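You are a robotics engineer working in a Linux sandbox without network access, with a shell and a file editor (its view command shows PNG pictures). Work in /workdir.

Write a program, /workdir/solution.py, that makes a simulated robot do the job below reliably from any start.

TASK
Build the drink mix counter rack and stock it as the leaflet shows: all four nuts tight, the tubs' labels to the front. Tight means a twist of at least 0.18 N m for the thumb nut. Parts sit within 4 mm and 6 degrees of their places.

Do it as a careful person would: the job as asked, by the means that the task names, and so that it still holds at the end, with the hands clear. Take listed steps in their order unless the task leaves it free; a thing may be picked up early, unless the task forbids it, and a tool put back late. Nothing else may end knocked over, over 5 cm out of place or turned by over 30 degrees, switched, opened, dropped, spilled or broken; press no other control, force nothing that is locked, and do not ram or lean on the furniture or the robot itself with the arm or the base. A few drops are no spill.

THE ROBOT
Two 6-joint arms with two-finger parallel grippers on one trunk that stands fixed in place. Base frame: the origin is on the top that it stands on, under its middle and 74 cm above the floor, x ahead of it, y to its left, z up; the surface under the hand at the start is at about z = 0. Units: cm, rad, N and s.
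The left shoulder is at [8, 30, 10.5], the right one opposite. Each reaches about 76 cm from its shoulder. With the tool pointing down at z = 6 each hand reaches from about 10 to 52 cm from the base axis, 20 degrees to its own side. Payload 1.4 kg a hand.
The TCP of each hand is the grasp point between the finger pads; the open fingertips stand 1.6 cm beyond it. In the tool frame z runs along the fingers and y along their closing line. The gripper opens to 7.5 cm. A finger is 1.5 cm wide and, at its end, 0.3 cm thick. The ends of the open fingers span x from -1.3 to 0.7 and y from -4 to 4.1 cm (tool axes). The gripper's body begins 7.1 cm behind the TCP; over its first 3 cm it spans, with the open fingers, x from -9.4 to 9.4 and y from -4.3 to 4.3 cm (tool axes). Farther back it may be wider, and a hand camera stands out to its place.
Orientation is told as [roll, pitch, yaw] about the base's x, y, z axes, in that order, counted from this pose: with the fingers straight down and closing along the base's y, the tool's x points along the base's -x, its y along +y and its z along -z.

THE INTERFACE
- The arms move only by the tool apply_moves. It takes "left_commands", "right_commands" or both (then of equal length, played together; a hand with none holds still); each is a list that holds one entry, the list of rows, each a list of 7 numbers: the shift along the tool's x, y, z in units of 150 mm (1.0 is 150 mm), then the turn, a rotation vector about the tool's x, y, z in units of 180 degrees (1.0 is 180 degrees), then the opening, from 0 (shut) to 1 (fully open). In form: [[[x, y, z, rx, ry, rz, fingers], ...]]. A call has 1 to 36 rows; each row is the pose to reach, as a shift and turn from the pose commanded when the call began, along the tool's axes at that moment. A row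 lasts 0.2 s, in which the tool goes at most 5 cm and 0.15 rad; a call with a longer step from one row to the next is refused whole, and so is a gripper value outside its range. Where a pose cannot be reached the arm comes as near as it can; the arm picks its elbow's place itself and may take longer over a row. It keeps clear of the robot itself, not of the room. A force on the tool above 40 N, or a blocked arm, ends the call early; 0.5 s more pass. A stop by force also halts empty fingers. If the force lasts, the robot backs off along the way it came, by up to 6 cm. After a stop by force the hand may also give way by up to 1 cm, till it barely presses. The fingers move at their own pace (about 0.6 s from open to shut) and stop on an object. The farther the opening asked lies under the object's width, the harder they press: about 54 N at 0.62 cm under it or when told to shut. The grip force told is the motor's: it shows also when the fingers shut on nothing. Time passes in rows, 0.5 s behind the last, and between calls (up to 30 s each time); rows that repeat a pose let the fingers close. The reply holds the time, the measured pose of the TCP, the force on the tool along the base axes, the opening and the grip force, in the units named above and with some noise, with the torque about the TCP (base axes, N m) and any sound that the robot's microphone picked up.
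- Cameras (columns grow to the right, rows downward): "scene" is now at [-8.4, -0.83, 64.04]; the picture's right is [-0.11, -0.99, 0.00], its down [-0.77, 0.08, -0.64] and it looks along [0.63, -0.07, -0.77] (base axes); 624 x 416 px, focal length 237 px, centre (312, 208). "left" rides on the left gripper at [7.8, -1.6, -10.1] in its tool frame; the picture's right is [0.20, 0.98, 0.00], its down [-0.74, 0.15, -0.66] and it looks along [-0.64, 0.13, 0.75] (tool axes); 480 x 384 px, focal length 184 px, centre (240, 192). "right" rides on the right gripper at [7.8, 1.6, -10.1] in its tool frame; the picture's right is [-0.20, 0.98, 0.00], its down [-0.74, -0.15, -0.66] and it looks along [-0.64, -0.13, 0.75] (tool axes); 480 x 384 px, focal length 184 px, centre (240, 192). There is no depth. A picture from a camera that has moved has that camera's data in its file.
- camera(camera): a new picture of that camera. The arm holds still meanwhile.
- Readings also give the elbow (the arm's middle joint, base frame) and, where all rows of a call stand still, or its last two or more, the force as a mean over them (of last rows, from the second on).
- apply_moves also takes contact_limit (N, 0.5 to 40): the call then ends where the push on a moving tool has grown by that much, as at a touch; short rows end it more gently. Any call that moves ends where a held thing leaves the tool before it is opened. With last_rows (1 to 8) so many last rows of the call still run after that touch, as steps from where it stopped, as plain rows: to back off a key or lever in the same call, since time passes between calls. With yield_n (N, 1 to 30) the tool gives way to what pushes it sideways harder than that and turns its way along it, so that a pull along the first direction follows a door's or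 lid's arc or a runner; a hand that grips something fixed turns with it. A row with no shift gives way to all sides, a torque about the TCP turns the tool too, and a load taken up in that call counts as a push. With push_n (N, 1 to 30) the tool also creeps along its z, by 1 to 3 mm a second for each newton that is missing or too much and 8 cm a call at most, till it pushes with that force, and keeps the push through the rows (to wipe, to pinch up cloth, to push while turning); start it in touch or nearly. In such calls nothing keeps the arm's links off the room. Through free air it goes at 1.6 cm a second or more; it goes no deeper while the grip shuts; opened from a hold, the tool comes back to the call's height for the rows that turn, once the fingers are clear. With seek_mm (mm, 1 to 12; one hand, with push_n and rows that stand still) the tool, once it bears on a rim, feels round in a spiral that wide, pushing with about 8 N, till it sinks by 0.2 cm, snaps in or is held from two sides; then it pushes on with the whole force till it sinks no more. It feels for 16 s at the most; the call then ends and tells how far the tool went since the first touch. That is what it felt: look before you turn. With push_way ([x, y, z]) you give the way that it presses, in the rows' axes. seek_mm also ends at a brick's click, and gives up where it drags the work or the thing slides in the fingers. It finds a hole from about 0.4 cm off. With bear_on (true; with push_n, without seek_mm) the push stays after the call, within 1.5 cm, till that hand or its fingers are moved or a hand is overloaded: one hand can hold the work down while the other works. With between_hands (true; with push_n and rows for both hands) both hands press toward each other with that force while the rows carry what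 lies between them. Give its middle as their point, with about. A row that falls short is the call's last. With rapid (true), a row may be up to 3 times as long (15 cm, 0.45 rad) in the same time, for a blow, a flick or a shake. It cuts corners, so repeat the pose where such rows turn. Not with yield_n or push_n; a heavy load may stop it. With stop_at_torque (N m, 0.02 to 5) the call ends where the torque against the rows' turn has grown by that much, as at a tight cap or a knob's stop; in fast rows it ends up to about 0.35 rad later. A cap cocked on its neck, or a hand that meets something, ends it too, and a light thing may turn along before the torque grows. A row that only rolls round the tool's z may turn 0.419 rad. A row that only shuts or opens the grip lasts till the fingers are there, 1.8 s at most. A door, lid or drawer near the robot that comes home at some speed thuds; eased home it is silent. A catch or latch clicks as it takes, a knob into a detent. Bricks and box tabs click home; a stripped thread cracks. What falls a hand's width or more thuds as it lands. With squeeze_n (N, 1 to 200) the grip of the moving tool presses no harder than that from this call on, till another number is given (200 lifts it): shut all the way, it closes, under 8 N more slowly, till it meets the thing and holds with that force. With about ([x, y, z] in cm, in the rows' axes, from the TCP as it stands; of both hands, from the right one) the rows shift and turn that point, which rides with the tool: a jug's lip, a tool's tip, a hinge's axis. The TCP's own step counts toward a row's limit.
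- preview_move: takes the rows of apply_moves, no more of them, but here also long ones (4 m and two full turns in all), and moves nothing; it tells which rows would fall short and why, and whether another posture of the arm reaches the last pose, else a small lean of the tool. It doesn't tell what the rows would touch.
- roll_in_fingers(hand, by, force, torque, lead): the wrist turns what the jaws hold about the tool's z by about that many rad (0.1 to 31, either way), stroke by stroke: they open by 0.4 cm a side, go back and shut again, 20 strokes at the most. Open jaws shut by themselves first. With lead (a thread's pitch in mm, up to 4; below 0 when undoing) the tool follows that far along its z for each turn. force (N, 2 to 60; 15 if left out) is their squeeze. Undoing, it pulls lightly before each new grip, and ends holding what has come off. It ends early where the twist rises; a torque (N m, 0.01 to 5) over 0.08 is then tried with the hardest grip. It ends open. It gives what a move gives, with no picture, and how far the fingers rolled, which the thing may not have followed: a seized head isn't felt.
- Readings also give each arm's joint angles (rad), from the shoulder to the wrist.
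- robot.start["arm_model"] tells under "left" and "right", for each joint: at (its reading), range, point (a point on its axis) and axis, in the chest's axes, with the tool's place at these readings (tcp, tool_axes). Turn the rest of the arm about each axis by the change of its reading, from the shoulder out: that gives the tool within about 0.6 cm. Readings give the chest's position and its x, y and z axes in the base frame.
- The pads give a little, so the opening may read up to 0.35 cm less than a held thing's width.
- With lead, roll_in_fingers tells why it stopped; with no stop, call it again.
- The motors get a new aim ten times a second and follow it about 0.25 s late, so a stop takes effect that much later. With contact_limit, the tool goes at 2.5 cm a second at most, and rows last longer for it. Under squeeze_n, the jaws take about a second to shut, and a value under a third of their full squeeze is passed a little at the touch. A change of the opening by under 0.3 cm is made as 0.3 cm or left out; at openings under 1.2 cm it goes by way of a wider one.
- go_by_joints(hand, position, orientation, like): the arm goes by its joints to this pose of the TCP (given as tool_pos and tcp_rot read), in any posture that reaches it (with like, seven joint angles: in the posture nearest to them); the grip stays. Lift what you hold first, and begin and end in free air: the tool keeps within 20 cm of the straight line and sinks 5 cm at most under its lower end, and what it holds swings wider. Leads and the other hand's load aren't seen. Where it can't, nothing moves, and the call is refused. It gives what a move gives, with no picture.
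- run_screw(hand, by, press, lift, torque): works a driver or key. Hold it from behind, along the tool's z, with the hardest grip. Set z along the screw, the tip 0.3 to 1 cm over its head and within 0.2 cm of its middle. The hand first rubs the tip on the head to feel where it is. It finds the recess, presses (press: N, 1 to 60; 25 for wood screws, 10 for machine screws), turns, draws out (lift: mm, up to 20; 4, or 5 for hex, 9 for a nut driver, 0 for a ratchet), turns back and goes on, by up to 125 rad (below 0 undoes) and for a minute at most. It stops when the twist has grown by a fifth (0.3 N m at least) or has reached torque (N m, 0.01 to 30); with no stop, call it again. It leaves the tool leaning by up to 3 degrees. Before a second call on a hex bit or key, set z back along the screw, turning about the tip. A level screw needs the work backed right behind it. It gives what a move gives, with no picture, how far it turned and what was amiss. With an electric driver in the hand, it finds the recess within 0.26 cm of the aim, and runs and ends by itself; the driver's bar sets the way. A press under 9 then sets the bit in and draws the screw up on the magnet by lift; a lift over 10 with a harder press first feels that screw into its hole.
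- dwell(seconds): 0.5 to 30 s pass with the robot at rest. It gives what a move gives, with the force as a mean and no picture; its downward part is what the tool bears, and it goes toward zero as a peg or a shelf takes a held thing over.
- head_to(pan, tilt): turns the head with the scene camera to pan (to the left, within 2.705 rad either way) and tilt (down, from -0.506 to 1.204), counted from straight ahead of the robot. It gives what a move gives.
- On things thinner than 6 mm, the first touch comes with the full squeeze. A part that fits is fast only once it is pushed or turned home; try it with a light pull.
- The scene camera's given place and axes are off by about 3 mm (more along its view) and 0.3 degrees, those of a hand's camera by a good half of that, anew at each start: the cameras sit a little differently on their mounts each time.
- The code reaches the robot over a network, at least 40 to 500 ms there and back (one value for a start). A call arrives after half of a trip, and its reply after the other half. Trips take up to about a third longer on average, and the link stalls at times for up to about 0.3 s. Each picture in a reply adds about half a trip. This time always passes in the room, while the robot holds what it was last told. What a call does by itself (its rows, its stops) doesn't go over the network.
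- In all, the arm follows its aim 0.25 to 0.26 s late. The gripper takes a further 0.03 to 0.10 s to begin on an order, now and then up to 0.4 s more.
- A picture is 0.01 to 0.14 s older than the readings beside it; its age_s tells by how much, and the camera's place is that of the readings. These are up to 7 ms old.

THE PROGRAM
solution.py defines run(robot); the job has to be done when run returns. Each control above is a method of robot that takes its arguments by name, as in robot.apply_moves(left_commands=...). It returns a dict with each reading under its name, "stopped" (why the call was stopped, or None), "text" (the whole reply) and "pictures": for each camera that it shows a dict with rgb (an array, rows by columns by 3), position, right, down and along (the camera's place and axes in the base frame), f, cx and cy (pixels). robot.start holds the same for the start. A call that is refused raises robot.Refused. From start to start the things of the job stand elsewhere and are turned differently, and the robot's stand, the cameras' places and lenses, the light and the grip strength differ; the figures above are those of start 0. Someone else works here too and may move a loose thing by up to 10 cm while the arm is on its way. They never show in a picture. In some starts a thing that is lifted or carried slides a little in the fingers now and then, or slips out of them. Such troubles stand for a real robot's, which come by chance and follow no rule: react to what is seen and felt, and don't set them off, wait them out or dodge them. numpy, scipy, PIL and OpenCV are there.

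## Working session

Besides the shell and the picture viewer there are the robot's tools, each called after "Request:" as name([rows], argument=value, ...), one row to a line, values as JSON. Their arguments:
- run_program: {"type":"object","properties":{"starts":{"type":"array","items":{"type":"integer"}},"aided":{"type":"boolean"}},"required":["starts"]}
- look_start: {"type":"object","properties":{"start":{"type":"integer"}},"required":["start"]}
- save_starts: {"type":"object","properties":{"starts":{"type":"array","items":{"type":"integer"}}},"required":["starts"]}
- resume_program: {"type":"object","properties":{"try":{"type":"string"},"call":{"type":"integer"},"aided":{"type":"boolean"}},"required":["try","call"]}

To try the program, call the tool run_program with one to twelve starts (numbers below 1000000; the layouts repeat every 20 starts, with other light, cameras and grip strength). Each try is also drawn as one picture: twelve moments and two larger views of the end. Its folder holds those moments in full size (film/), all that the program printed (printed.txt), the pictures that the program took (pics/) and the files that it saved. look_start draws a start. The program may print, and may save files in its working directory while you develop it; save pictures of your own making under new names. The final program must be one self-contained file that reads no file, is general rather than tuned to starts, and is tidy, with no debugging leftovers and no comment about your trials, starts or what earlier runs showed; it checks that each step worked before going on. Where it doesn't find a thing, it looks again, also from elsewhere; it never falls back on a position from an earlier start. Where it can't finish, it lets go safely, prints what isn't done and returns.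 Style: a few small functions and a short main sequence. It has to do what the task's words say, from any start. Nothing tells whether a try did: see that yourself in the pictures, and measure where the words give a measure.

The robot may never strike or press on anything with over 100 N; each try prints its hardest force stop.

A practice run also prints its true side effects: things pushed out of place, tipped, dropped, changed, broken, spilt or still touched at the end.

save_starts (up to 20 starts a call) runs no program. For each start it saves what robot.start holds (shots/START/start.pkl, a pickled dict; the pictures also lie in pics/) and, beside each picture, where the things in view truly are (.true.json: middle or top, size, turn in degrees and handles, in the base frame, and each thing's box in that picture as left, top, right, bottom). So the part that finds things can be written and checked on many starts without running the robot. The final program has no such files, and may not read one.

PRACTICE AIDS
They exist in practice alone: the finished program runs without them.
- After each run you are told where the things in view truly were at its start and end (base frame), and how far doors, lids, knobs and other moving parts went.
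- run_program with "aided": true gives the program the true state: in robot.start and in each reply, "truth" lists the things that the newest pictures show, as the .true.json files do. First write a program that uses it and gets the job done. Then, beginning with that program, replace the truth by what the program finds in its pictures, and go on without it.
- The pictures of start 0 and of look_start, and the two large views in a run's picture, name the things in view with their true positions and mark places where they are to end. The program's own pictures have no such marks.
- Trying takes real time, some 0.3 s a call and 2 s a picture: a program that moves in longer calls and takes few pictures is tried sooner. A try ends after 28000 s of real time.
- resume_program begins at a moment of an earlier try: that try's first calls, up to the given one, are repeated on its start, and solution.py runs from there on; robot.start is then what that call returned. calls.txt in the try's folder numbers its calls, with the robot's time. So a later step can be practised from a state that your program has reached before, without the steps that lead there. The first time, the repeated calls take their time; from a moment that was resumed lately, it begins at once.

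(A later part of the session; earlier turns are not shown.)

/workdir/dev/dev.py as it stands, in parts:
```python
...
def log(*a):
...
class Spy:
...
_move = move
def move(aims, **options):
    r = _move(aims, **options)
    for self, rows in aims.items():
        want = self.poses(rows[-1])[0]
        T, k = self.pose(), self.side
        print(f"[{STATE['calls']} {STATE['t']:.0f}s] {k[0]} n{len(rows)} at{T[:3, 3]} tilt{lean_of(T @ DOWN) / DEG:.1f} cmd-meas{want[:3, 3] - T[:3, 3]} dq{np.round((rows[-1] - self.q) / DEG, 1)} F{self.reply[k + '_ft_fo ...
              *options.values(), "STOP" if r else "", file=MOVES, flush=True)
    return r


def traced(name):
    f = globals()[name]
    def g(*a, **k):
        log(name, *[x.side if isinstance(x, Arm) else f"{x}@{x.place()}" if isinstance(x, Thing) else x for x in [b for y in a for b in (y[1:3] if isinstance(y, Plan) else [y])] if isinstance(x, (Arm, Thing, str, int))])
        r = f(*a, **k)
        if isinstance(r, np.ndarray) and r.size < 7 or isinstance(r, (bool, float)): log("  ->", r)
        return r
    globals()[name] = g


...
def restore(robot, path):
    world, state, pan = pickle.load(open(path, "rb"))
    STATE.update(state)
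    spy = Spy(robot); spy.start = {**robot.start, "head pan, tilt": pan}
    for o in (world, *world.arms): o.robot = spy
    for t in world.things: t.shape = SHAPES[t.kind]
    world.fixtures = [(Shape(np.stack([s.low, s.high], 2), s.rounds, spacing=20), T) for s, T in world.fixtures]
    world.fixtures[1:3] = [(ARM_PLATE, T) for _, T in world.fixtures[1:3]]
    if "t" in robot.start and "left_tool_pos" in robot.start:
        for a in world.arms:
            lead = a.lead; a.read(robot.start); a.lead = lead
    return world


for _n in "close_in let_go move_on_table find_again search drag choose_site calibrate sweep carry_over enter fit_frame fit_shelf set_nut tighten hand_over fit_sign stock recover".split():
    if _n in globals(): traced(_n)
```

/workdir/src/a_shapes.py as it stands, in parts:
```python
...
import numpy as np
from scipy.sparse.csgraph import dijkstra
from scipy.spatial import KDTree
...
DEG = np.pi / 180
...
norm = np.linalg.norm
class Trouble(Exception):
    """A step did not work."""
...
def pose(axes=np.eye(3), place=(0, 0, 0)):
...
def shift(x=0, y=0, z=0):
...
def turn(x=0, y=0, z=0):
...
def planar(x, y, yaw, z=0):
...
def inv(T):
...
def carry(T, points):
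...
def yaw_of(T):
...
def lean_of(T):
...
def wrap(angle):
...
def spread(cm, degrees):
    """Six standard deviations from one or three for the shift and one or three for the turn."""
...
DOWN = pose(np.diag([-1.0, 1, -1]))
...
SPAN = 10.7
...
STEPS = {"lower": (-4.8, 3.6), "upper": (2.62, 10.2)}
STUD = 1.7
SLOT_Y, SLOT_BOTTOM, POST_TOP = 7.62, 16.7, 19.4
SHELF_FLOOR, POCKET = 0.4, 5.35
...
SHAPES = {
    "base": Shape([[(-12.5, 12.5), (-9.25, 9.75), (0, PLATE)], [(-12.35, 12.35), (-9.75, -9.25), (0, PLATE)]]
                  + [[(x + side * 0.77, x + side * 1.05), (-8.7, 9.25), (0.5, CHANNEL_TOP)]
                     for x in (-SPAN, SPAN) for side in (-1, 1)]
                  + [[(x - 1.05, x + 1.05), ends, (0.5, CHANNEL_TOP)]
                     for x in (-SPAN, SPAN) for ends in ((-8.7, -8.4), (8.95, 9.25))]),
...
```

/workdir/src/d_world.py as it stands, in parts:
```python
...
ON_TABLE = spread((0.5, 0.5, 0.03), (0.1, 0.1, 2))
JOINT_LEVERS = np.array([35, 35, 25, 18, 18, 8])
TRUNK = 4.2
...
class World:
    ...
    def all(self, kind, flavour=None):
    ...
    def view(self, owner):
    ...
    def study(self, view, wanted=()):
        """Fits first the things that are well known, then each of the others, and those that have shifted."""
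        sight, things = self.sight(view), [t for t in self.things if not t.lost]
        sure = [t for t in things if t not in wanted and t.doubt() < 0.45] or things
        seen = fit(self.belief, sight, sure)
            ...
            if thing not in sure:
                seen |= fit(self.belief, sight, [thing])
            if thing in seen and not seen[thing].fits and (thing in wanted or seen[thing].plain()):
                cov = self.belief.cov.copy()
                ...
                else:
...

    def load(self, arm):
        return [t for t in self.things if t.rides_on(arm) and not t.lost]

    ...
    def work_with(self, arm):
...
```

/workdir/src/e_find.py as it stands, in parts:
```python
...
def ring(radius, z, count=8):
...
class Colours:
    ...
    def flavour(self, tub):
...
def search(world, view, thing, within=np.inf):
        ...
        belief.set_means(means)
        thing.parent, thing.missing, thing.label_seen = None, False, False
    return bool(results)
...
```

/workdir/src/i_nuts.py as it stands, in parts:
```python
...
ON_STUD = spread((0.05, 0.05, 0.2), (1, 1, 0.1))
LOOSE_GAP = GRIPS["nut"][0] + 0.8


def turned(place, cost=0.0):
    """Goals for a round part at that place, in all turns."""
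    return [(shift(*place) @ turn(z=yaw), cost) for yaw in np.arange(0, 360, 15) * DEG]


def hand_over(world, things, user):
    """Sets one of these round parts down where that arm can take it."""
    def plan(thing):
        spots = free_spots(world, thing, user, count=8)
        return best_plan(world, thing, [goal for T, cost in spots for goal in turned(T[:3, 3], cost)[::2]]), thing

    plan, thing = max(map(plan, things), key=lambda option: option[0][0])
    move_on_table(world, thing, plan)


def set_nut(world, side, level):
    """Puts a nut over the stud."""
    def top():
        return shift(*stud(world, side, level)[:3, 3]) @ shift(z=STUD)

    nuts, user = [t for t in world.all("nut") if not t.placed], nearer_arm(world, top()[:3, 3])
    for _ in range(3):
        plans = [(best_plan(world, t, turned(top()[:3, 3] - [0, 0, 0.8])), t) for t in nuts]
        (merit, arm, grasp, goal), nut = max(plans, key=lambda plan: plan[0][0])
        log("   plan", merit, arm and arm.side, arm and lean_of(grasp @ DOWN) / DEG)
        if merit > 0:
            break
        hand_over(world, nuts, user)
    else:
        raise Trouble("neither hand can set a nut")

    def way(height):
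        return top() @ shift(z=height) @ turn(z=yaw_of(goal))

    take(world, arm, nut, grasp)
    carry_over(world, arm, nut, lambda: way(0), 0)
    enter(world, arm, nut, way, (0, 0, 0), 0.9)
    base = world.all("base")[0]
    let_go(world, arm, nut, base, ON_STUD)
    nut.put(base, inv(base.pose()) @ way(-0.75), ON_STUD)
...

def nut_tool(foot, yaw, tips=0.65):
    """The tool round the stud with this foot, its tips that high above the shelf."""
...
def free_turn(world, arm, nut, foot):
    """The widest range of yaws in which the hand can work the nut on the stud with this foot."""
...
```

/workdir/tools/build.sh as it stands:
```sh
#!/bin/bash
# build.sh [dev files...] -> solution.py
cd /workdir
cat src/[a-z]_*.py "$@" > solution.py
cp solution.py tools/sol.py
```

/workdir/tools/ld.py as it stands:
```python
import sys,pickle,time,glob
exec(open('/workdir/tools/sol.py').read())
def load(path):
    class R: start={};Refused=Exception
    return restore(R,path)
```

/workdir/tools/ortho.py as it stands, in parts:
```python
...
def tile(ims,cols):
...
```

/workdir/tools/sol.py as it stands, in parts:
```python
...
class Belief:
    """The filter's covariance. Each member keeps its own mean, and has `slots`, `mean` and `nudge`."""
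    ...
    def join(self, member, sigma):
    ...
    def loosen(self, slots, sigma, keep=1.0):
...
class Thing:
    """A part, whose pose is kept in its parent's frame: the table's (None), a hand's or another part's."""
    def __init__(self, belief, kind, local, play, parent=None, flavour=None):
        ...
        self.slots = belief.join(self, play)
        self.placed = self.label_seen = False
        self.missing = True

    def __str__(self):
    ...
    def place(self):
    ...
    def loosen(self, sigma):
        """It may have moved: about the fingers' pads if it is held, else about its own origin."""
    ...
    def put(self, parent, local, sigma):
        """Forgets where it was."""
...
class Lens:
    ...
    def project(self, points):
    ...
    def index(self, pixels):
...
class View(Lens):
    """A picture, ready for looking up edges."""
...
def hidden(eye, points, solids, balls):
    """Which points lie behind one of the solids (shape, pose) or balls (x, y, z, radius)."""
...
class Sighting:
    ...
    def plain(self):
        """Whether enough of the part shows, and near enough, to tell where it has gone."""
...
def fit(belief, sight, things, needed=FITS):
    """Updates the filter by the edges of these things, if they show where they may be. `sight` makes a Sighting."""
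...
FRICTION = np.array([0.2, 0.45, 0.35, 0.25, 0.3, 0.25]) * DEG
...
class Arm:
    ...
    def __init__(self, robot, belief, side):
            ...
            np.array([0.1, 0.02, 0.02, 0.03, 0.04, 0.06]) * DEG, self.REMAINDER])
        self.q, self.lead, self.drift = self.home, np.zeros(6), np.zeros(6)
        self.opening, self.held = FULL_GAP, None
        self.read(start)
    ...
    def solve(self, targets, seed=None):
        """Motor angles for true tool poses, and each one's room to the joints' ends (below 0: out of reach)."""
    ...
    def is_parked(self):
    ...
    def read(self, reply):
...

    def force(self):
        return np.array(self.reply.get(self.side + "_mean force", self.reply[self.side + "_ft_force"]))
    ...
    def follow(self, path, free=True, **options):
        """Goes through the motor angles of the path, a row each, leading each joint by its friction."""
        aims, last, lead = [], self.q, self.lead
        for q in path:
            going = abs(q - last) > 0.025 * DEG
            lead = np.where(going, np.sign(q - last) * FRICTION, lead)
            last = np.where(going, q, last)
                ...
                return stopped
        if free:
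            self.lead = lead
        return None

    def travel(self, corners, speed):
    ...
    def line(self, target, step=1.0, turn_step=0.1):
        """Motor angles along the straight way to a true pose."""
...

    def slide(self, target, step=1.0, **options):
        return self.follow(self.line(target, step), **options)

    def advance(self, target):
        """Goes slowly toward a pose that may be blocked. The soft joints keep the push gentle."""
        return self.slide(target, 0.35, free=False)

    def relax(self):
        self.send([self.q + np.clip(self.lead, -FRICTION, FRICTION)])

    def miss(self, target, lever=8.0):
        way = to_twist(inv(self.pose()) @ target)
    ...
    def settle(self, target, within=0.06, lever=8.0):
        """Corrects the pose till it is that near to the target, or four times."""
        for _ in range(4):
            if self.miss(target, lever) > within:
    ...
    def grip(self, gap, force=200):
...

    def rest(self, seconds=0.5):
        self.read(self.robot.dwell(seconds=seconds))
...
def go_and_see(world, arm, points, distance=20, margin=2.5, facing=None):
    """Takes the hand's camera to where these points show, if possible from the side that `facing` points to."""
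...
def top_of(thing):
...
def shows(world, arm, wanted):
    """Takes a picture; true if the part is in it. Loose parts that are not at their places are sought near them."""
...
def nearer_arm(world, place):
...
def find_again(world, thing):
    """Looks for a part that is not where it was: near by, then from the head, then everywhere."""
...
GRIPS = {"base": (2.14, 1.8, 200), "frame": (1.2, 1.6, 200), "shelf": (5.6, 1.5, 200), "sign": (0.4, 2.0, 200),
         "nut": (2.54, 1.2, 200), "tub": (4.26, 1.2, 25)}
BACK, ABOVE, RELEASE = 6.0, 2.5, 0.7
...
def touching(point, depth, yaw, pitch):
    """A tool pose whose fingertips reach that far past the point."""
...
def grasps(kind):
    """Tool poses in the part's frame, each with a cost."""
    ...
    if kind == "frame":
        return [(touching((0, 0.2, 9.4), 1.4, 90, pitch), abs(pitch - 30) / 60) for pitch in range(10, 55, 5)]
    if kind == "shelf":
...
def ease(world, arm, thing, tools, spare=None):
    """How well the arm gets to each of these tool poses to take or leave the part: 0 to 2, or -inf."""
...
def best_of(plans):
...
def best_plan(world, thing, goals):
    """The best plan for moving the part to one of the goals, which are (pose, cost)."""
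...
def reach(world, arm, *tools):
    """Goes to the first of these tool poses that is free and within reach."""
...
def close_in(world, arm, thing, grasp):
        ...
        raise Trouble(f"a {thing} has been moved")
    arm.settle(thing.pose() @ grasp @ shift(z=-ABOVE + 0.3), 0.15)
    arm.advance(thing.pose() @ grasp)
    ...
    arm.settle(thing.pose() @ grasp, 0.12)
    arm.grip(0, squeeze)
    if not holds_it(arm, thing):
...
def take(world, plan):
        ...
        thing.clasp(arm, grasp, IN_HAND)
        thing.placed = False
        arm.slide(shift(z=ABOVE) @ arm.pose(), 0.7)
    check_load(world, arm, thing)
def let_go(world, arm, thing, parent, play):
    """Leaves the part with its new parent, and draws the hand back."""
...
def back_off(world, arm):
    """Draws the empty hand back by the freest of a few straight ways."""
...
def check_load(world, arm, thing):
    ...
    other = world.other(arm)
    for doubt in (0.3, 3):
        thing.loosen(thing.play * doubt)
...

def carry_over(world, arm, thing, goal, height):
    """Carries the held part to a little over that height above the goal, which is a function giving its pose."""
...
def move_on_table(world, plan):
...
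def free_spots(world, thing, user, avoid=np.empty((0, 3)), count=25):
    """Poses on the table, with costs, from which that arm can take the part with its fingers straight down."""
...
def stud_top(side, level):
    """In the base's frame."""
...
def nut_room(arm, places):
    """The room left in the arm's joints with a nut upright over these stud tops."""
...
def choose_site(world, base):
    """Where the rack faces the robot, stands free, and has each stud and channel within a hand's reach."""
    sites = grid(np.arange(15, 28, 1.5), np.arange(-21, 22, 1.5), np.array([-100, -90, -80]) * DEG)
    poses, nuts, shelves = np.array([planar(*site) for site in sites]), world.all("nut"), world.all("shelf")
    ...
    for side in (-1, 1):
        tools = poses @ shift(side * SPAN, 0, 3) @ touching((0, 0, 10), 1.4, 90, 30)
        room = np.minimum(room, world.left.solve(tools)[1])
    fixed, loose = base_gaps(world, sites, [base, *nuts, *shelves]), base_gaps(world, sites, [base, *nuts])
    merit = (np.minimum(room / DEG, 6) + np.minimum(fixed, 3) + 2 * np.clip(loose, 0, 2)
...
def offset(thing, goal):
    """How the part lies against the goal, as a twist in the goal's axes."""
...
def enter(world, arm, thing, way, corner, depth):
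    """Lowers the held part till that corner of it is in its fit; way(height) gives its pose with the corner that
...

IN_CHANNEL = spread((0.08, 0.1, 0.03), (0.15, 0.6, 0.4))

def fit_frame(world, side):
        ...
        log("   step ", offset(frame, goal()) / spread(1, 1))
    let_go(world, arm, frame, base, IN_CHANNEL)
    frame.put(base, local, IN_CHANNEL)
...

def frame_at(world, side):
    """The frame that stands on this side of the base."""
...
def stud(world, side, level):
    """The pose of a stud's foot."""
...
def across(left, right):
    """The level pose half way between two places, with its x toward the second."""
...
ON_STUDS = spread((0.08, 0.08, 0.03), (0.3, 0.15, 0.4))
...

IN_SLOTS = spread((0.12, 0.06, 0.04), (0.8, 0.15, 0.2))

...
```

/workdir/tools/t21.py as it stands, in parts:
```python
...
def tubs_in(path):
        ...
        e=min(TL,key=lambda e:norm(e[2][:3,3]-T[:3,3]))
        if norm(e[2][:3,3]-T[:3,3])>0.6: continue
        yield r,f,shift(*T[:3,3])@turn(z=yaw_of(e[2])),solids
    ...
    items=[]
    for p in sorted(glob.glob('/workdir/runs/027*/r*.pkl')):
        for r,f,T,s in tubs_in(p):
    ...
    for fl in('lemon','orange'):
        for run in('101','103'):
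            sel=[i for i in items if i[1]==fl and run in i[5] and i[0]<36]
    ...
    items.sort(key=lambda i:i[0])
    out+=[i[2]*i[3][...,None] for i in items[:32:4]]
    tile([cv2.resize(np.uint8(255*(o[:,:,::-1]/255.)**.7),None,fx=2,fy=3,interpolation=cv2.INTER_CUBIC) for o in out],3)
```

```bash
cd /workdir && R=runs/037_start105; python tools/mont.py view/h.png 3 0.55 $R/o067.jpg:150,50,900,650 $R/o068.jpg:150,50,900,650 $R/o070.jpg:150,0,900,600; grep -E "^\[(34[1-9]|35[0-9]|36[01]) " $R/moves.txt | cut -c1-175
```

```text
[341 637s] r n1 at[36.33  8.88 12.06] tilt29.5 cmd-meas[ 0.22 -0.05  0.61] dq[-0.3 -0.8  0.2 -0.5 -0.4 -0.5] F[-2.3, -2.8, -3.0] T[0.06, 0.0, -0.09] gap2.89 
[342 638s] r n1 at[36.59  9.19 12.69] tilt30.2 cmd-meas[ 0.08 -0.15  0.36] dq[-0.2 -0.7  0.5 -0.2 -0.2  0.1] F[-1.5, -3.4, -2.0] T[-0.01, -0.04, -0.02] gap2.89 
[343 639s] r n1 at[36.36  8.88 12.02] tilt29.6 cmd-meas[0.05 0.12 0.72] dq[-0.  -0.5 -0.5  0.1  0.3 -0. ] F[3.8, 4.1, 1.8] T[-0.06, 0.05, 0.03] gap2.89 
[344 640s] r n1 at[36.37  8.91 12.62] tilt30.0 cmd-meas[-0.1   0.17  0.42] dq[ 0.1 -0.3 -0.3 -0.1  0.  -0.2] F[-0.1, -0.5, -1.2] T[0.02, 0.03, 0.01] gap2.89 
[345 642s] r n7 at[37.48  9.15 11.22] tilt30.3 cmd-meas[ 0.04 -0.12 -1.16] dq[-0.   0.9  0.8 -0.5 -0.1 -0.4] F[-0.5, 0.6, -0.2] T[-0.04, -0.02, -0.03] gap2.89 
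[346 644s] r n6 at[35.4   8.91 14.92] tilt30.1 cmd-meas[-0.21  0.01  0.69] dq[ 0.3 -0.3 -0.9  0.9  0.6  0.4] F[0.8, 0.1, -1.0] T[0.01, 0.04, 0.0] gap2.89 
[347 644s] r n1 at[35.4   8.91 14.94] tilt30.1 cmd-meas[-0.16  0.06  0.54] dq[ 0.2 -0.3 -0.6  0.5  0.3  0.3] F[-0.7, 0.1, 0.3] T[0.02, 0.02, 0.03] gap2.89 200 
[348 646s] r n4 at[34.64  8.79 16.32] tilt30.5 cmd-meas[-0.15  0.16 -0.72] dq[ 0.1  0.6  0.6 -0.3 -0.1  0.1] F[-1.2, -3.2, -1.1] T[0.05, 0.0, 0.04] gap2.89 
[350 648s] r n4 at[36.05  8.96 12.42] tilt29.5 cmd-meas[ 0.26 -0.02 -0.22] dq[-0.2  0.3 -0.  -0.3  0.  -0.2] F[-2.5, -6.1, -2.0] T[0.01, -0.05, 0.0] gap2.89 
[352 649s] r n1 at[36.4   8.99 12.54] tilt30.1 cmd-meas[ 0.3  -0.25  0.17] dq[-0.3 -0.5  0.6 -0.5 -0.1 -0.3] F[-0.9, -0.7, -1.0] T[0.05, -0.01, -0.02] gap2.89 
[353 651s] r n7 at[37.66  9.1  11.01] tilt30.4 cmd-meas[ 0.04 -0.21 -0.95] dq[-0.1  0.7  0.7 -0.3 -0.3 -0.5] F[0.9, 3.3, 2.3] T[-0.05, -0.01, -0.04] gap2.89 
[354 652s] r n1 at[37.57  9.15 10.73] tilt30.0 cmd-meas[-0.2  -0.   -0.72] dq[ 0.2  0.7  0.2  0.1  0.1 -0.2] F[1.2, 1.2, 1.2] T[-0.02, 0.05, 0.0] gap2.89 
[355 653s] r n1 at[37.57  9.   10.78] tilt30.0 cmd-meas[-0.15  0.16 -0.41] dq[ 0.2  0.5  0.1 -0.2  0.2 -0.1] F[0.3, -0.3, -0.9] T[0.03, -0.02, 0.01] gap2.89 
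[356 654s] r n1 at[37.66  9.15 10.66] tilt30.1 cmd-meas[-0.29  0.03 -0.59] dq[ 0.3  0.3  0.8 -0.2  0.3  0.2] F[-2.1, -3.5, 0.3] T[0.0, -0.02, 0.06] gap2.89 
[357 654s] r n1 at[37.64  9.07 10.51] tilt30.2 cmd-meas[-0.26  0.07  0.3 ] dq[ 0.2 -0.6  0.4 -0.1  0.1  0.1] F[1.3, 0.6, 0.5] T[0.02, 0.02, -0.02] gap2.89 
[358 656s] r n1 at[37.62  9.07 10.5 ] tilt30.1 cmd-meas[-0.13  0.07  0.22] dq[ 0.2 -0.5  0.4 -0.3  0.3 -0.4] F[0.9, 0.1, 0.5] T[0.03, -0.02, 0.0] gap1.18 200 
[359 657s] r n4 at[37.43  9.02 12.57] tilt29.8 cmd-meas[0.07 0.14 0.22] dq[ 0.1  0.6 -1.5  0.7  0.5 -0.5] F[-2.2, -5.4, -0.4] T[0.07, -0.05, 0.08] gap1.11 
[361 662s] r n18 at[ 17.43 -10.35  15.1 ] tilt25.3 cmd-meas[0.16 0.2  0.24] dq[ 0.5 -0.2 -0.2 -0.4  1.1 -0.1] F[-0.1, 2.1, -1.7] T[-0.02, 0.1, 0.02] gap1.11 
```

View /workdir/view/h.png

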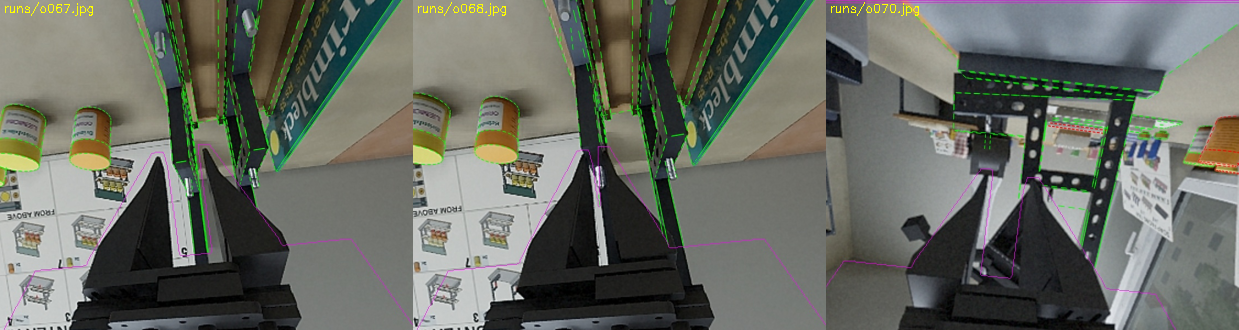

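```bash
cd /workdir
cat > tools/t22.py <<'EOF'
exec(open('/workdir/tools/ld.py').read())
w=load(glob.glob('/workdir/runs/037_start110/state_look.pkl')[0])
G=np.array([g for g,c in grasps('sign')])
for yaw in (-100,-90,-80):
    print('yaw',yaw,' y:',list(range(-9,22,3)))
    for x in (15,18,21,24,27):
        row=[]
        for y in range(-9,22,3):
            T=planar(x,y,yaw*DEG)@shift(0,7.9,16.5)
            r=np.min([w.left.solve(T@shift(z=h)@G)[1] for h in (0,6.5)],0).max()
            studs=carry(planar(x,y,yaw*DEG),[stud_top(s,l) for s in(-1,1) for l in STEPS])
            n=np.max([nut_room(a,studs) for a in w.arms],0).min()
            row.append(f'{r/DEG:3.0f}/{n/DEG:<3.0f}')
        print(x,*row)
EOF
python tools/t22.py; sed -i "s#runs/027\*/r\*.pkl#runs/037*/r*.pkl#; s/for run in('101','103')/for run in('start1',)/; s/>0.6: continue/>1.5: continue/; s/items\[:32:4\]/items[:40:4]/" tools/t21.py; python tools/t21.py
```

```text
yaw -100  y: [-9, -6, -3, 0, 3, 6, 9, 12, 15, 18, 21]
15  21/2    20/2    19/3    16/4    11/4     6/4    -1/3   -10/2   -19/1   -25/1   -29/1  
18  17/1    17/1    15/2    12/4     8/4     2/4    -4/4   -12/3   -20/2   -26/3   -29/3  
21  11/-2   12/-1   10/1     8/3     4/4    -1/4    -8/4   -15/1   -23/1   -28/3   -31/4  
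24   3/-5    4/-3    4/-1    2/1    -1/3    -6/3   -12/3   -19/-1  -26/-1  -31/2   -34/3  
27 -57/-11 -13/-7   -7/-3   -6/-1   -8/1   -12/2   -17/0   -24/-4  -30/-3  -37/-0  -42/2  
yaw -90  y: [-9, -6, -3, 0, 3, 6, 9, 12, 15, 18, 21]
15  28/2    27/3    25/4    22/4    18/4    13/3     6/2    -3/1   -13/-0  -21/-1  -26/-1 
18  26/1    25/2    23/3    20/4    16/4    11/4     4/3    -4/1   -13/2   -21/2   -26/2  
21  22/-1   22/1    20/2    17/3    13/4     8/4     2/3    -5/-1  -14/0   -22/2   -27/3  
24  18/-4   18/-1   17/1    14/3    10/3     6/4    -0/1    -7/-3  -15/-2  -23/1   -29/2  
27  13/-8   13/-4   12/-1   10/1     7/2     2/2    -4/-2  -10/-8  -17/-4  -25/-1  -32/1  
yaw -80  y: [-9, -6, -3, 0, 3, 6, 9, 12, 15, 18, 21]
15  32/2    31/3    29/4    26/4    23/4    18/3    12/1     3/-0   -7/-2  -17/-3  -24/-3 
18  31/1    30/3    28/4    25/4    22/4    17/3    11/3     3/-1   -6/1   -16/0   -23/0  
21  29/-0   28/2    27/3    24/4    21/4    16/4    10/1     3/-3   -6/-0  -15/2   -22/2  
24  27/-2   26/0    25/2    22/3    19/4    14/2     9/-2    2/-6   -6/-2  -14/0   -22/2  
27  24/-5   23/-2   22/1    20/2    17/2    13/-1    7/-6    1/-11  -6/-6  -14/-2  -22/-0 
96 [16.92 18.25 19.36 20.22 25.56]
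```

View /workdir/view/h.png

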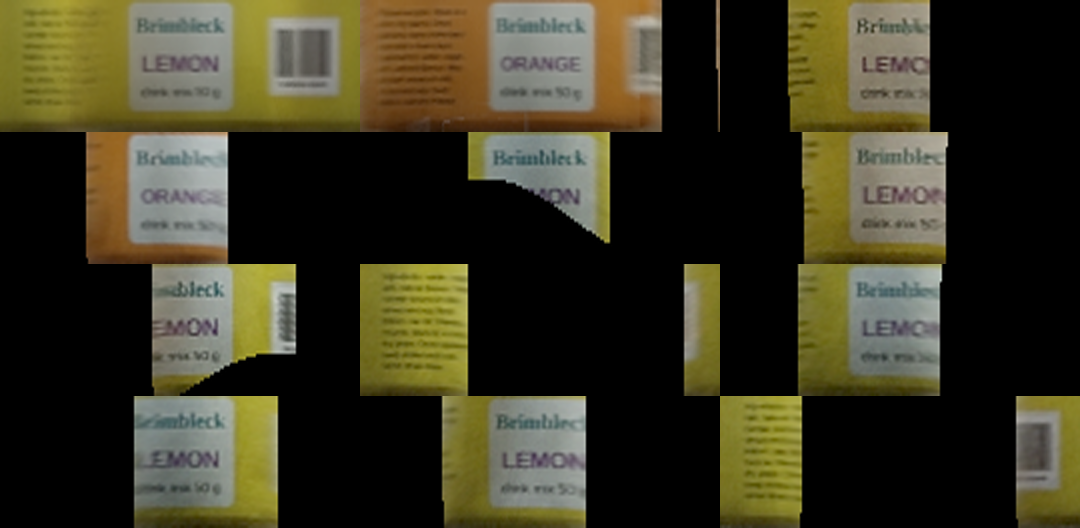

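```bash
cd /workdir && cat > tools/ed.py <<'EOF'
def sub(path, old, new):
    path = path if '/' in path else __import__('glob').glob(f'/workdir/src/{path}_*.py')[0]
    s = open(path).read()
    assert s.count(old) == 1, (path, s.count(old), old[:70])
    open(path, 'w').write(s.replace(old, new))
def cut(path, first, last, new):
    """Replaces from `first` up to (not including) `last` (None: the end)."""
    path = path if '/' in path else __import__('glob').glob(f'/workdir/src/{path}_*.py')[0]
    s = open(path).read()
    assert s.count(first) == 1, (path, s.count(first), first[:70])
    i = s.index(first); j = s.index(last, i + 1) if last else len(s)
    open(path, 'w').write(s[:i] + new + s[j:])
EOF
python - <<'EOF'
exec(open('tools/ed.py').read())
# ---- label
sub('b','''        self.placed = self.label_seen = False
        self.missing = True
''','''        self.placed, self.missing, self.clues = False, True, 0.0
''')
sub('e','thing.parent, thing.missing, thing.label_seen = None, False, False','thing.parent, thing.missing, thing.placed, thing.clues = None, False, False, 0.0')
open('src/e_find.py','a').write('''

# A tub's wall by bearing from the middle of its label and by height, and where that wall is printed white.
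BEARING, HEIGHT = np.meshgrid(np.arange(360), np.arange(0.9, 4.2, 0.2))
WALL = np.dstack([2.02 * np.sin(BEARING * DEG), -2.02 * np.cos(BEARING * DEG), HEIGHT])
WHITE = (abs((BEARING + 179.5) % 360 - 180) < 52) | (abs(BEARING - 123.5) < 35.5) & (abs(HEIGHT - 2.53) < 1.33)


def read_label(world, view, tub):
    """Adds to the tub's clues how badly each of its turns explains the picture, and turns it to the best."""
    T, camera = tub.pose(), view.owner.camera_pose()
    points, outward = carry(T, WALL), (WALL * [0.5, 0.5, 0]) @ T[:3, :3].T
    rays = camera[:3, 3] - points
    distance, pixels = norm(rays, axis=2), view.project(carry(inv(camera), points))
    facing = (rays * outward).sum(2) / distance
    shown = (facing > 0.2) & view.free[view.index(pixels)]
    if shown.sum() < 200 or distance.mean() > 40:
        return
    shown[shown] = ~hidden(camera[:3, 3], (points + 0.15 * outward)[shown], world.solids(), world.balls_in(view))
    rgb = cv2.remap(np.float32(view.rgb), np.float32(pixels), None, cv2.INTER_LINEAR) + 5
    white = np.clip((rgb[..., 2] / rgb[..., :2].max(2) - 0.35) / 0.5, 0, 1)
    against = shown * facing ** 2 * (20 / distance) ** 3 * (1 - 2 * white)
    tub.clues = tub.clues + np.fft.irfft(np.fft.rfft(against) * np.fft.rfft(WHITE).conj()).mean(0)
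    best = int(gaussian_filter1d(tub.clues, 2, mode="wrap").argmin())
    tub.mean, tub.clues = tub.mean @ turn(z=best * DEG), np.roll(tub.clues - tub.clues[best], -best)


def label_doubt(tub):
    """By how many degrees the tub's turn may be off."""
    return abs(np.arange(-180, 180))[np.roll(tub.clues * np.ones(360), 180) < 0.6].max()
''')
sub('a','from scipy.sparse.csgraph','from scipy.ndimage import gaussian_filter1d\nfrom scipy.sparse.csgraph')
cut('d','''            if thing in seen and not seen[thing].fits and''','''    def load(self''','''            if thing in seen and isinstance(thing.parent, Arm):
                seen |= self.second_guess(sight, seen[thing], SLIDING, 0.08)
            elif thing in seen and not seen[thing].fits and (thing in wanted or seen[thing].plain()):
                seen |= self.second_guess(sight, seen[thing], thing.play, 0.2)
        for tub in self.all("tub"):
            if tub in seen and seen[tub].fits:
                read_label(self, view, tub)
        return seen

    def second_guess(self, sight, sighting, sigma, better):
        """Takes it that the part has shifted by about sigma, if it then fits the picture that much better."""
        thing, cov = sighting.thing, self.belief.cov.copy()
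        if sighting.quality + better < 0.97:
            thing.loosen(sigma)
            again = fit(self.belief, sight, [thing], max(0.65, sighting.quality + better))
            if again and again[thing].fits:
                return again
        self.belief.cov = cov
        return {}

''')
sub('d','JOINT_LEVERS = ','SLIDING = spread((0.6, 0.05, 1.0), (1.2, 7, 1.2))\nJOINT_LEVERS = ')
cut('f','''    for doubt in (0.3, 3):''','''def carry_over''','''    thing.loosen(thing.play * 0.3)
    if not any([shows(world, eye, thing) for eye in ([arm] if other.is_parked() else [other, arm])]):
        raise Trouble(f"a {thing} does not show in the fingers")


''')
sub('f','''        thing.placed = False
''','''        thing.placed, thing.clues = False, thing.clues * 0.5
''')
# ---- friction learnt on the way
sub('c','''        self.q, self.lead, self.drift = self.home, np.zeros(6), np.zeros(6)
''','''        self.q, self.lead, self.drift, self.friction = self.home, np.zeros(6), np.zeros(6), FRICTION
''')
sub('c','np.sign(q - last) * FRICTION, lead)','np.sign(q - last) * self.friction, lead)')
sub('c','''        aims, last, lead = [], self.q, self.lead
''','''        aims, start, last, lead = [], self.q, self.q, self.lead
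''')
sub('c','''        if free:
            self.lead = lead
''','''        if free:
            behind = np.clip(np.sign(lead) * (last - self.q), -0.5 * DEG, 0.5 * DEG) * (abs(last - start) > DEG)
            self.lead, self.friction = lead, np.clip(self.friction + 0.08 * behind, 0.1 * DEG, 1.0 * DEG)
''')
cut('c','''    def relax(self):''','''    def miss(self''','')
sub('c','''    def slide(self, target, step=1.0, **options):
        return self.follow(self.line(target, step), **options)
''','''    def slide(self, target, step=1.0, **options):
        stopped = self.follow(self.line(target, step), **options)
        if stopped:
            raise Trouble(f"the {self.side} hand was stopped: {stopped}")
''')
sub('c','        return self.slide(target, 0.35, free=False)','        self.slide(target, 0.4, free=False)')
sub('c','''        """Corrects the pose till it is that near to the target, or four times."""
        for _ in range(4):''','''        """Corrects the pose till it is that near to the target, or three times."""
        for _ in range(3):''')
cut('c','''    def rest(self''','''def move(aims''','''
''')
cut('c','''    def force(self):''','''    # moves''','')
cut('f','''    arm.settle(thing.pose() @ grasp @ shift(z=-ABOVE + 0.3), 0.15)''','''    arm.grip(0, squeeze)''','''    arm.settle(thing.pose() @ grasp @ shift(z=-ABOVE), 0.3)
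    arm.advance(thing.pose() @ grasp)
    if arm.miss(thing.pose() @ grasp) < 1.2:
        arm.settle(thing.pose() @ grasp, 0.2)
    if arm.miss(thing.pose() @ grasp) > 0.6:
        raise Trouble(f"the fingers do not get round a {thing}")
''')
sub('f','return [(touching((0, 0.2, 9.4), 1.4, 90, pitch)','return [(touching((0, 0.2, 8.6), 1.6, 90, pitch)')
# ---- site
sub('g','''        tools = poses @ shift(side * SPAN, 0, 3) @ touching((0, 0, 10), 1.4, 90, 30)
        room = np.minimum(room, world.left.solve(tools)[1])
''','''        room = np.minimum(room, world.left.solve(poses @ touching((side * SPAN, 0, 13), 1.4, 90, 30))[1])
    room = np.minimum(room, world.left.solve(poses @ touching((-4, SLOT_Y, 29), 1.2, 0, 50))[1] / 2)
''')
sub('g','np.arange(-21, 22, 1.5)','np.arange(-9, 10, 1.5)')
# ---- nuts
cut('i','''def turned(''','''def nut_tool''','''def turned(place, cost=0.0):
    """Goals for a round part at that place, in all turns."""
    return [(shift(*place) @ turn(z=yaw), cost) for yaw in np.arange(0, 360, 15) * DEG]


def nut_on(world, side, level):
    foot = stud(world, side, level)[:3, 3]
    return next((t for t in world.all("nut") if t.placed and norm(t.place() - foot) < 2), None)


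def set_nut(world, side, level):
    """Puts a nut over the stud; if none can be taken there at once, one is first brought to the nearer arm."""
    def top():
        return stud(world, side, level)[:3, 3] + [0, 0, STUD]

    nuts, user = [t for t in world.all("nut") if not t.placed], nearer_arm(world, top())
    plan = best_of(best_plan(world, t, turned(top() - [0, 0, 0.8])) for t in nuts)
    if plan.merit < 0.5:
        spots = {t: [goal for T, cost in free_spots(world, t, user, count=6) for goal in turned(T[:3, 3], cost)]
                 for t in nuts}
        move_on_table(world, best_of(best_plan(world, t, spots[t]) for t in nuts))
        plan = best_of(best_plan(world, t, turned(top() - [0, 0, 0.8])) for t in nuts)
    _, nut, arm, _, goal = plan
    log("   plan", plan.merit, arm and arm.side, arm and lean_of(plan.grasp @ DOWN) / DEG)

    def way(height):
        return shift(*top()) @ shift(z=height) @ turn(z=yaw_of(goal))

    take(world, plan)
    carry_over(world, arm, nut, lambda: way(0), 0)
    enter(world, arm, nut, way, (0, 0, 0), 0.9)
    leave(world, arm, nut, way(-0.75), ON_STUD)


''')
open('src/i_nuts.py','a').write('''

def stroke(arm, foot, high, low, pace):
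    """Grips the nut and turns it from the high yaw to the low one, pressing lightly, then opens and goes back.
    Returns how far it turned, and whether the twist ended it."""
    arm.opening = 0
    stopped = arm.follow([arm.q, *arm.line(nut_tool(foot, low, 0.45), 1, pace)], False,
                         rapid=pace > 0.14, stop_at_torque=TWIST)
    gap, miss = arm.gap, norm(arm.pose()[:2, 3] - foot[:2])
    went = wrap(high - yaw_of(arm.pose() @ DOWN))
    log("   stroke", round(went / DEG), stopped and stopped[:60], gap, round(miss, 2), arm.reply[arm.side + "_torque"])
    if abs(gap - GRIPS["nut"][0]) > 0.4 or miss > 0.9:
        raise Trouble("the fingers lost a nut while turning it")
    arm.opening = LOOSE_GAP
    arm.follow([arm.q, *arm.line(nut_tool(foot, high), 1, 0.27)], rapid=True)
    return went, "torque" in (stopped or "")


def fit_nut(world, side, level):
    """Runs a nut down its stud, till it sits on the shelf and twice withstands the twist."""
    def foot():
        return stud(world, side, level)[:3, 3]

    def height():
        nut.loosen(spread((0.02, 0.02, 0.15), 0.1))
        if not shows(world, arm, nut):
            raise Trouble("a nut does not show on its stud")
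        log("   height", round(nut.place()[2] - foot()[2] - SHELF_FLOOR, 2))
        return nut.place()[2] - foot()[2] - SHELF_FLOOR

    if not nut_on(world, side, level):
        set_nut(world, side, level)
    nut = nut_on(world, side, level)
    ranges = {arm: free_turn(world, arm, nut, foot()) for arm in world.arms}
    arm = max(ranges, key=lambda arm: np.ptp(ranges[arm]))
    low, high = ranges[arm]
    if high - low < 25 * DEG:
        raise Trouble("neither hand can turn a nut")
    world.work_with(arm).grip(LOOSE_GAP)
    reach(world, arm, *[nut_tool(foot(), high, tips) for tips in (3, 2.3)])
    height()
    arm.settle(nut_tool(foot(), high, 2.3), 0.2)
    arm.advance(nut_tool(foot(), high))
    turns, firm = 0, 0
    while firm < 2:
        above, until = height(), turns + 1.4
        while turns < until and firm < 2:
            arm.settle(nut_tool(foot(), high), 0.35)
            near = above - (turns + 1.4 - until) * THREAD < 0.12
            went, twisted = stroke(arm, foot(), high, low, 0.1 if near or firm else 0.27)
            turns, firm = turns + max(went / (2 * np.pi), 0.05), firm + 1 if twisted and (not firm or went < 0.8) else twisted
        if turns > 11:
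            raise Trouble("a nut does not come tight")
    if height() > 0.15:
        raise Trouble("a nut jams above the shelf")
    back_off(world, arm)
''')
sub('i','LOOSE_GAP = GRIPS["nut"][0] + 0.8\n','LOOSE_GAP, THREAD, TWIST = GRIPS["nut"][0] + 0.8, 0.1, 0.3\n')
# ---- common ending of a fit
sub('h','''IN_CHANNEL = spread(''','''def leave(world, arm, thing, goal, play):
    """Lets go of a part of the rack, and looks whether it stays at its place."""
    base, other = world.all("base")[0], world.other(arm)
    let_go(world, arm, thing, base, play)
    thing.put(base, inv(base.pose()) @ goal, play * 2)
    seen = not other.is_parked() and shows(world, other, thing) or shows(world, arm, thing)
    log("   end  ", offset(thing, goal) / spread(1, 1), seen)
    if not seen and not inspect(world, thing):
        thing.missing = True
        raise Trouble(f"a {thing} is not at its place")
    thing.placed = True


def inspect(world, thing):
    """Looks at a part of the rack from the front; true if it shows where it is taken to be."""
    for arm in sorted(world.arms, key=lambda arm: norm(arm.pivots[0, :2] - thing.place()[:2])):
        go_and_see(world, world.work_with(arm), top_of(thing), 18, 3, -world.all("base")[0].pose()[:3, 1])
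        if shows(world, arm, thing):
            return True
    return False


IN_CHANNEL = spread(''')
cut('h','''    let_go(world, arm, frame, base, IN_CHANNEL)''','''def frame_at''','''    leave(world, arm, frame, goal(), IN_CHANNEL)


''')
cut('h','''    base = world.all("base")[0]
    let_go(world, arm, shelf''','''IN_SLOTS =''','''    leave(world, arm, shelf, goal(0, 0), ON_STUDS)


''')
cut('h','''    base = world.all("base")[0]
    let_go(world, arm, sign''',None,'''    leave(world, arm, sign, goal(0, 0), IN_SLOTS)
''')
open('src/j_tubs.py','w').write('''

# ---------------------------------------------------------------- the tubs

STOCK = {"upper": "lemon", "lower": "orange"}
IN_POCKET = spread((0.1, 0.1, 0.03), (0.2, 0.2, 1))


def pocket(world, level, place):
    """The pose of a tub that stands in that pocket with its label to the front."""
    shelf = across(*[stud(world, side, level)[:3, 3] for side in (-1, 1)])
    return shelf @ shift(place * POCKET, 0, SHELF_FLOOR)


def find_label(world, tub):
    """Looks at the tub's wall, if need be from several sides, till its turn is known well enough to plan by."""
    for facing in ((-1, 0, -1), (-0.5, 1, -1), (-0.5, -1, -1)):
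        if label_doubt(tub) > 25:
            arm = world.work_with(nearer_arm(world, tub.place()))
            go_and_see(world, arm, carry(tub.pose(), ring(2.3, 2.5)), 18, 3, np.array(facing))
            if not shows(world, arm, tub):
                find_again(world, tub)


def staging_plan(world, tub, goal):
    """A plan for setting the tub down, turned so that it can then be taken to the goal, or more nearly so."""
    holds, costs = map(np.array, zip(*grasps("tub")))
    goals = []
    for arm in world.arms:
        leaving = ease(world, arm, tub, goal @ holds, RELEASE) - costs
        for spot, cost in free_spots(world, tub, arm, count=4) if leaving.max() > -np.inf else ():
            good = np.argsort(-leaving)[:8]
            poses = np.array([T for T, _ in turned(spot[:3, 3])])
            merits = (ease(world, arm, tub, poses[:, None] @ holds[good]).reshape(len(poses), -1) + leaving[good]).max(1)
            rest = cdist(np.arange(24)[:, None], np.arange(-24, 48)[:, None]) * 0.4 + 4 * (np.eye(24, 72, 24) == 0)
            goals += zip(poses, cost - (np.tile(merits, 3) - rest).max(1))
    return best_plan(world, tub, [goal for goal in goals if goal[1] < np.inf])


def stock(world, level, place):
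    """Sets a tub of the right flavour into that pocket, with its label to the front."""
    def way(height):
        return shift(z=height + 1.4) @ pocket(world, level, place)

    goal = pocket(world, level, place)
    tubs = [t for t in world.all("tub", STOCK[level]) if not t.placed]
    tubs = [t for t in tubs if norm(t.place() - goal[:3, 3]) < 2] or tubs
    for tub in tubs:
        find_label(world, tub)
    plan = best_of(best_plan(world, t, [(goal, 0)]) for t in tubs)
    for _ in range(3):
        log("   plan", plan.merit, plan.arm and plan.arm.side, [label_doubt(t) for t in tubs])
        if plan.merit < 0.8:
            staging = best_of(staging_plan(world, t, goal) for t in tubs)
            if staging.merit > -np.inf:
                move_on_table(world, staging)
                plan = best_plan(world, staging.thing, [(goal, 0)])
    _, tub, arm, _, _ = plan
    take(world, plan)
    carry_over(world, arm, tub, lambda: way(0), 0)
    enter(world, arm, tub, way, (0, 0, 0), 0.9)
    arm.settle(way(-1.1) @ inv(tub.mean), 0.15)
    arm.advance(way(-1.6) @ inv(tub.mean))
    leave(world, arm, tub, tub.pose(), IN_POCKET)
    log("   tub  ", offset(tub, pocket(world, level, place)) / spread(1, 1), label_doubt(tub))
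''')
sub('dev/dev.py',"    for t in world.things: t.shape = SHAPES[t.kind]\n","    for t in world.things: t.shape = SHAPES[t.kind]; t.clues = getattr(t, 'clues', 0.0)\n    for a in world.arms: a.friction = getattr(a, 'friction', FRICTION)\n")
sub('dev/dev.py',"    globals()[name] = g","    g.__name__ = name\n    globals()[name] = g")
sub('dev/dev.py',"set_nut tighten hand_over","set_nut fit_nut inspect")
EOF
tools/build.sh dev/dev.py dev/x2.py
cat > tools/t23.py <<'EOF'
exec(open('/workdir/tools/t21.py').read().split("if __name__")[0])
res=[]
for p in sorted(glob.glob('/workdir/runs/037*/r*.pkl')):
    for r,f,T,s in tubs_in(p):
        class O: 
            def camera_pose(s): return r['cam']
        v=View(dict(rgb=r['rgb'],f=r['f'],cx=r['c'][0]+.5,cy=r['c'][1]+.5),O()); v.free=r['free']
        class W:
            def solids(x): return s
            def balls_in(x,v): return np.zeros((0,4))
        t=Thing(Belief(),'tub',T@turn(z=1.0),ON_TABLE); read_label(W(),v,t)
        if np.ndim(t.clues): res.append((norm(r['cam'][:3,3]-T[:3,3]),label_doubt(t),wrap(yaw_of(t.mean)-yaw_of(T))/DEG))
res=np.array(res)
for lo,hi in((0,2),(3,4),(5,8),(9,25),(26,180)):
    e=res[(res[:,1]>=lo)&(res[:,1]<=hi)]; print(lo,hi,len(e),np.sort(e[:,2]).round().astype(int))
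w=load(glob.glob('/workdir/runs/037_start112/state_sign.pkl')[0])
for run in('112','106'):
    w=load(glob.glob(f'/workdir/runs/037_start{run}/state_sign.pkl')[0])
    for t in w.all('tub'):
      out=[]
      for yaw in(-130,-90,-50,90):
        t.mean=planar(*t.place()[:2],yaw*DEG); lv='upper' if t.flavour=='lemon' else 'lower'
        t0=time.time();P=[best_plan(w,t,[(pocket(w,lv,k),0)]) for k in(-1,0,1)]
        out.append(' '.join(f'{p.merit:4.1f}{p.arm.side[0]}' if p.arm else '  -- ' for p in P))
      t0=time.time();S=staging_plan(w,t,pocket(w,lv,0))
      print(t.flavour[:3],t.place()[:2].round(),' | '.join(out),f'stage {S.merit:.1f}',S.arm and S.arm.side,S.arm and S.goal[:2,3],round(time.time()-t0,1))
EOF
python tools/t23.py
```

```text
0 2 62 [-7 -7 -4 -4 -3 -3 -3 -3 -3 -3 -2 -2 -2 -2 -1 -1 -1 -1 -1 -1 -1 -1 -1 -1 -1 -1 -1 -1 -1 -1 -1 -1  0  0  0  0  0  0  0  0  0  0  1  1  1  1  1  1  1  1  1  1  1  1  1  2
  2  2  3  3  3  5]
3 4 22 [-3 -2 -2 -2 -2 -2 -1 -1 -1 -1 -1 -1  0  0  1  1  1  2  3  6 10 14]
5 8 2 [4 6]
9 25 8 [-8 -3 -3 -3  5  9 33 83]
26 180 15 [-25 -20 -14  -1  11  11  11  15  19  20  53  57  57  60  93]
lem [49. -2.]  2.9r  2.9r  2.9r |  2.9l  2.9r  2.9l |  2.9l  2.9l  2.9l |   --    --    --  stage 7.3 right [ 42.   -29.89] 0.7
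ora [48.  6.]  3.5r  3.5r  3.5r |  3.2l  2.7l  3.2r |  3.5l  3.5l  3.5l |   --    --    --  stage 8.1 left [24.   32.11] 1.2
ora [ 47. -19.]  3.5r  3.6r  3.6r |  3.5r  3.5r  3.5r |  2.8l  2.8l  3.2r |   --    --   1.7r stage 8.7 right [ 42.   -29.89] 0.9
lem [ 47. -11.]  3.6r  3.6r  3.6r |  3.6l  3.6l  3.6l |  3.5r  3.5r  3.5r |   --    --    --  stage 8.2 right [ 42.   -29.89] 1.6
lem [49. -2.]  2.9r  2.9r  2.9r |  2.9l  2.9r  2.9l |  2.9l  2.9l  2.9l |   --    --    --  stage 7.3 right [ 42.   -29.89] 0.9
lem [49. -2.]  2.9r  2.9r  2.9r |  2.9l  2.9l  2.9l |  2.9l  2.9l  2.9l |   --    --    --  stage 7.3 right [ 42.   -29.89] 0.7
lem [50.  7.]  3.5r  3.5r  3.5r |  3.5l  3.0l  3.2r |  3.5l  3.5l  3.5l |   --    --    --  stage 7.8 right [38.   9.2] 1.0
ora [50. 15.]  3.4r  3.4r  3.5r |  3.0l  2.5l  2.5r |  3.5l  3.5l  3.4l |   --    --    --  stage 8.7 left [40.  13.2] 1.0
lem [48. -0.]  3.0r  3.0r  3.0r |  3.0l  3.0l  3.0l |  3.0l  3.0l  3.0l |   --    --    --  stage 7.4 right [ 34.  -26.8] 1.2
ora [50. -9.]  3.5r  3.5r  3.5r |  3.1l  2.6l  2.6r |  3.5l  3.5l  3.5l |   --    --    --  stage 8.4 right [ 34.  -26.8] 1.1
lem [ 57. -24.]  3.6r  3.6r  3.6r |  3.6r  3.6r  3.6r |  3.6r  3.4r  3.6r |   --    --    --  stage 8.3 right [ 34.  -26.8] 0.8
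lem [48. -0.]  3.0r  3.0r  3.0r |  3.0r  3.0r  3.0r |  3.0l  3.0l  3.0l |   --    --    --  stage 7.4 right [ 34.  -26.8] 1.3
```

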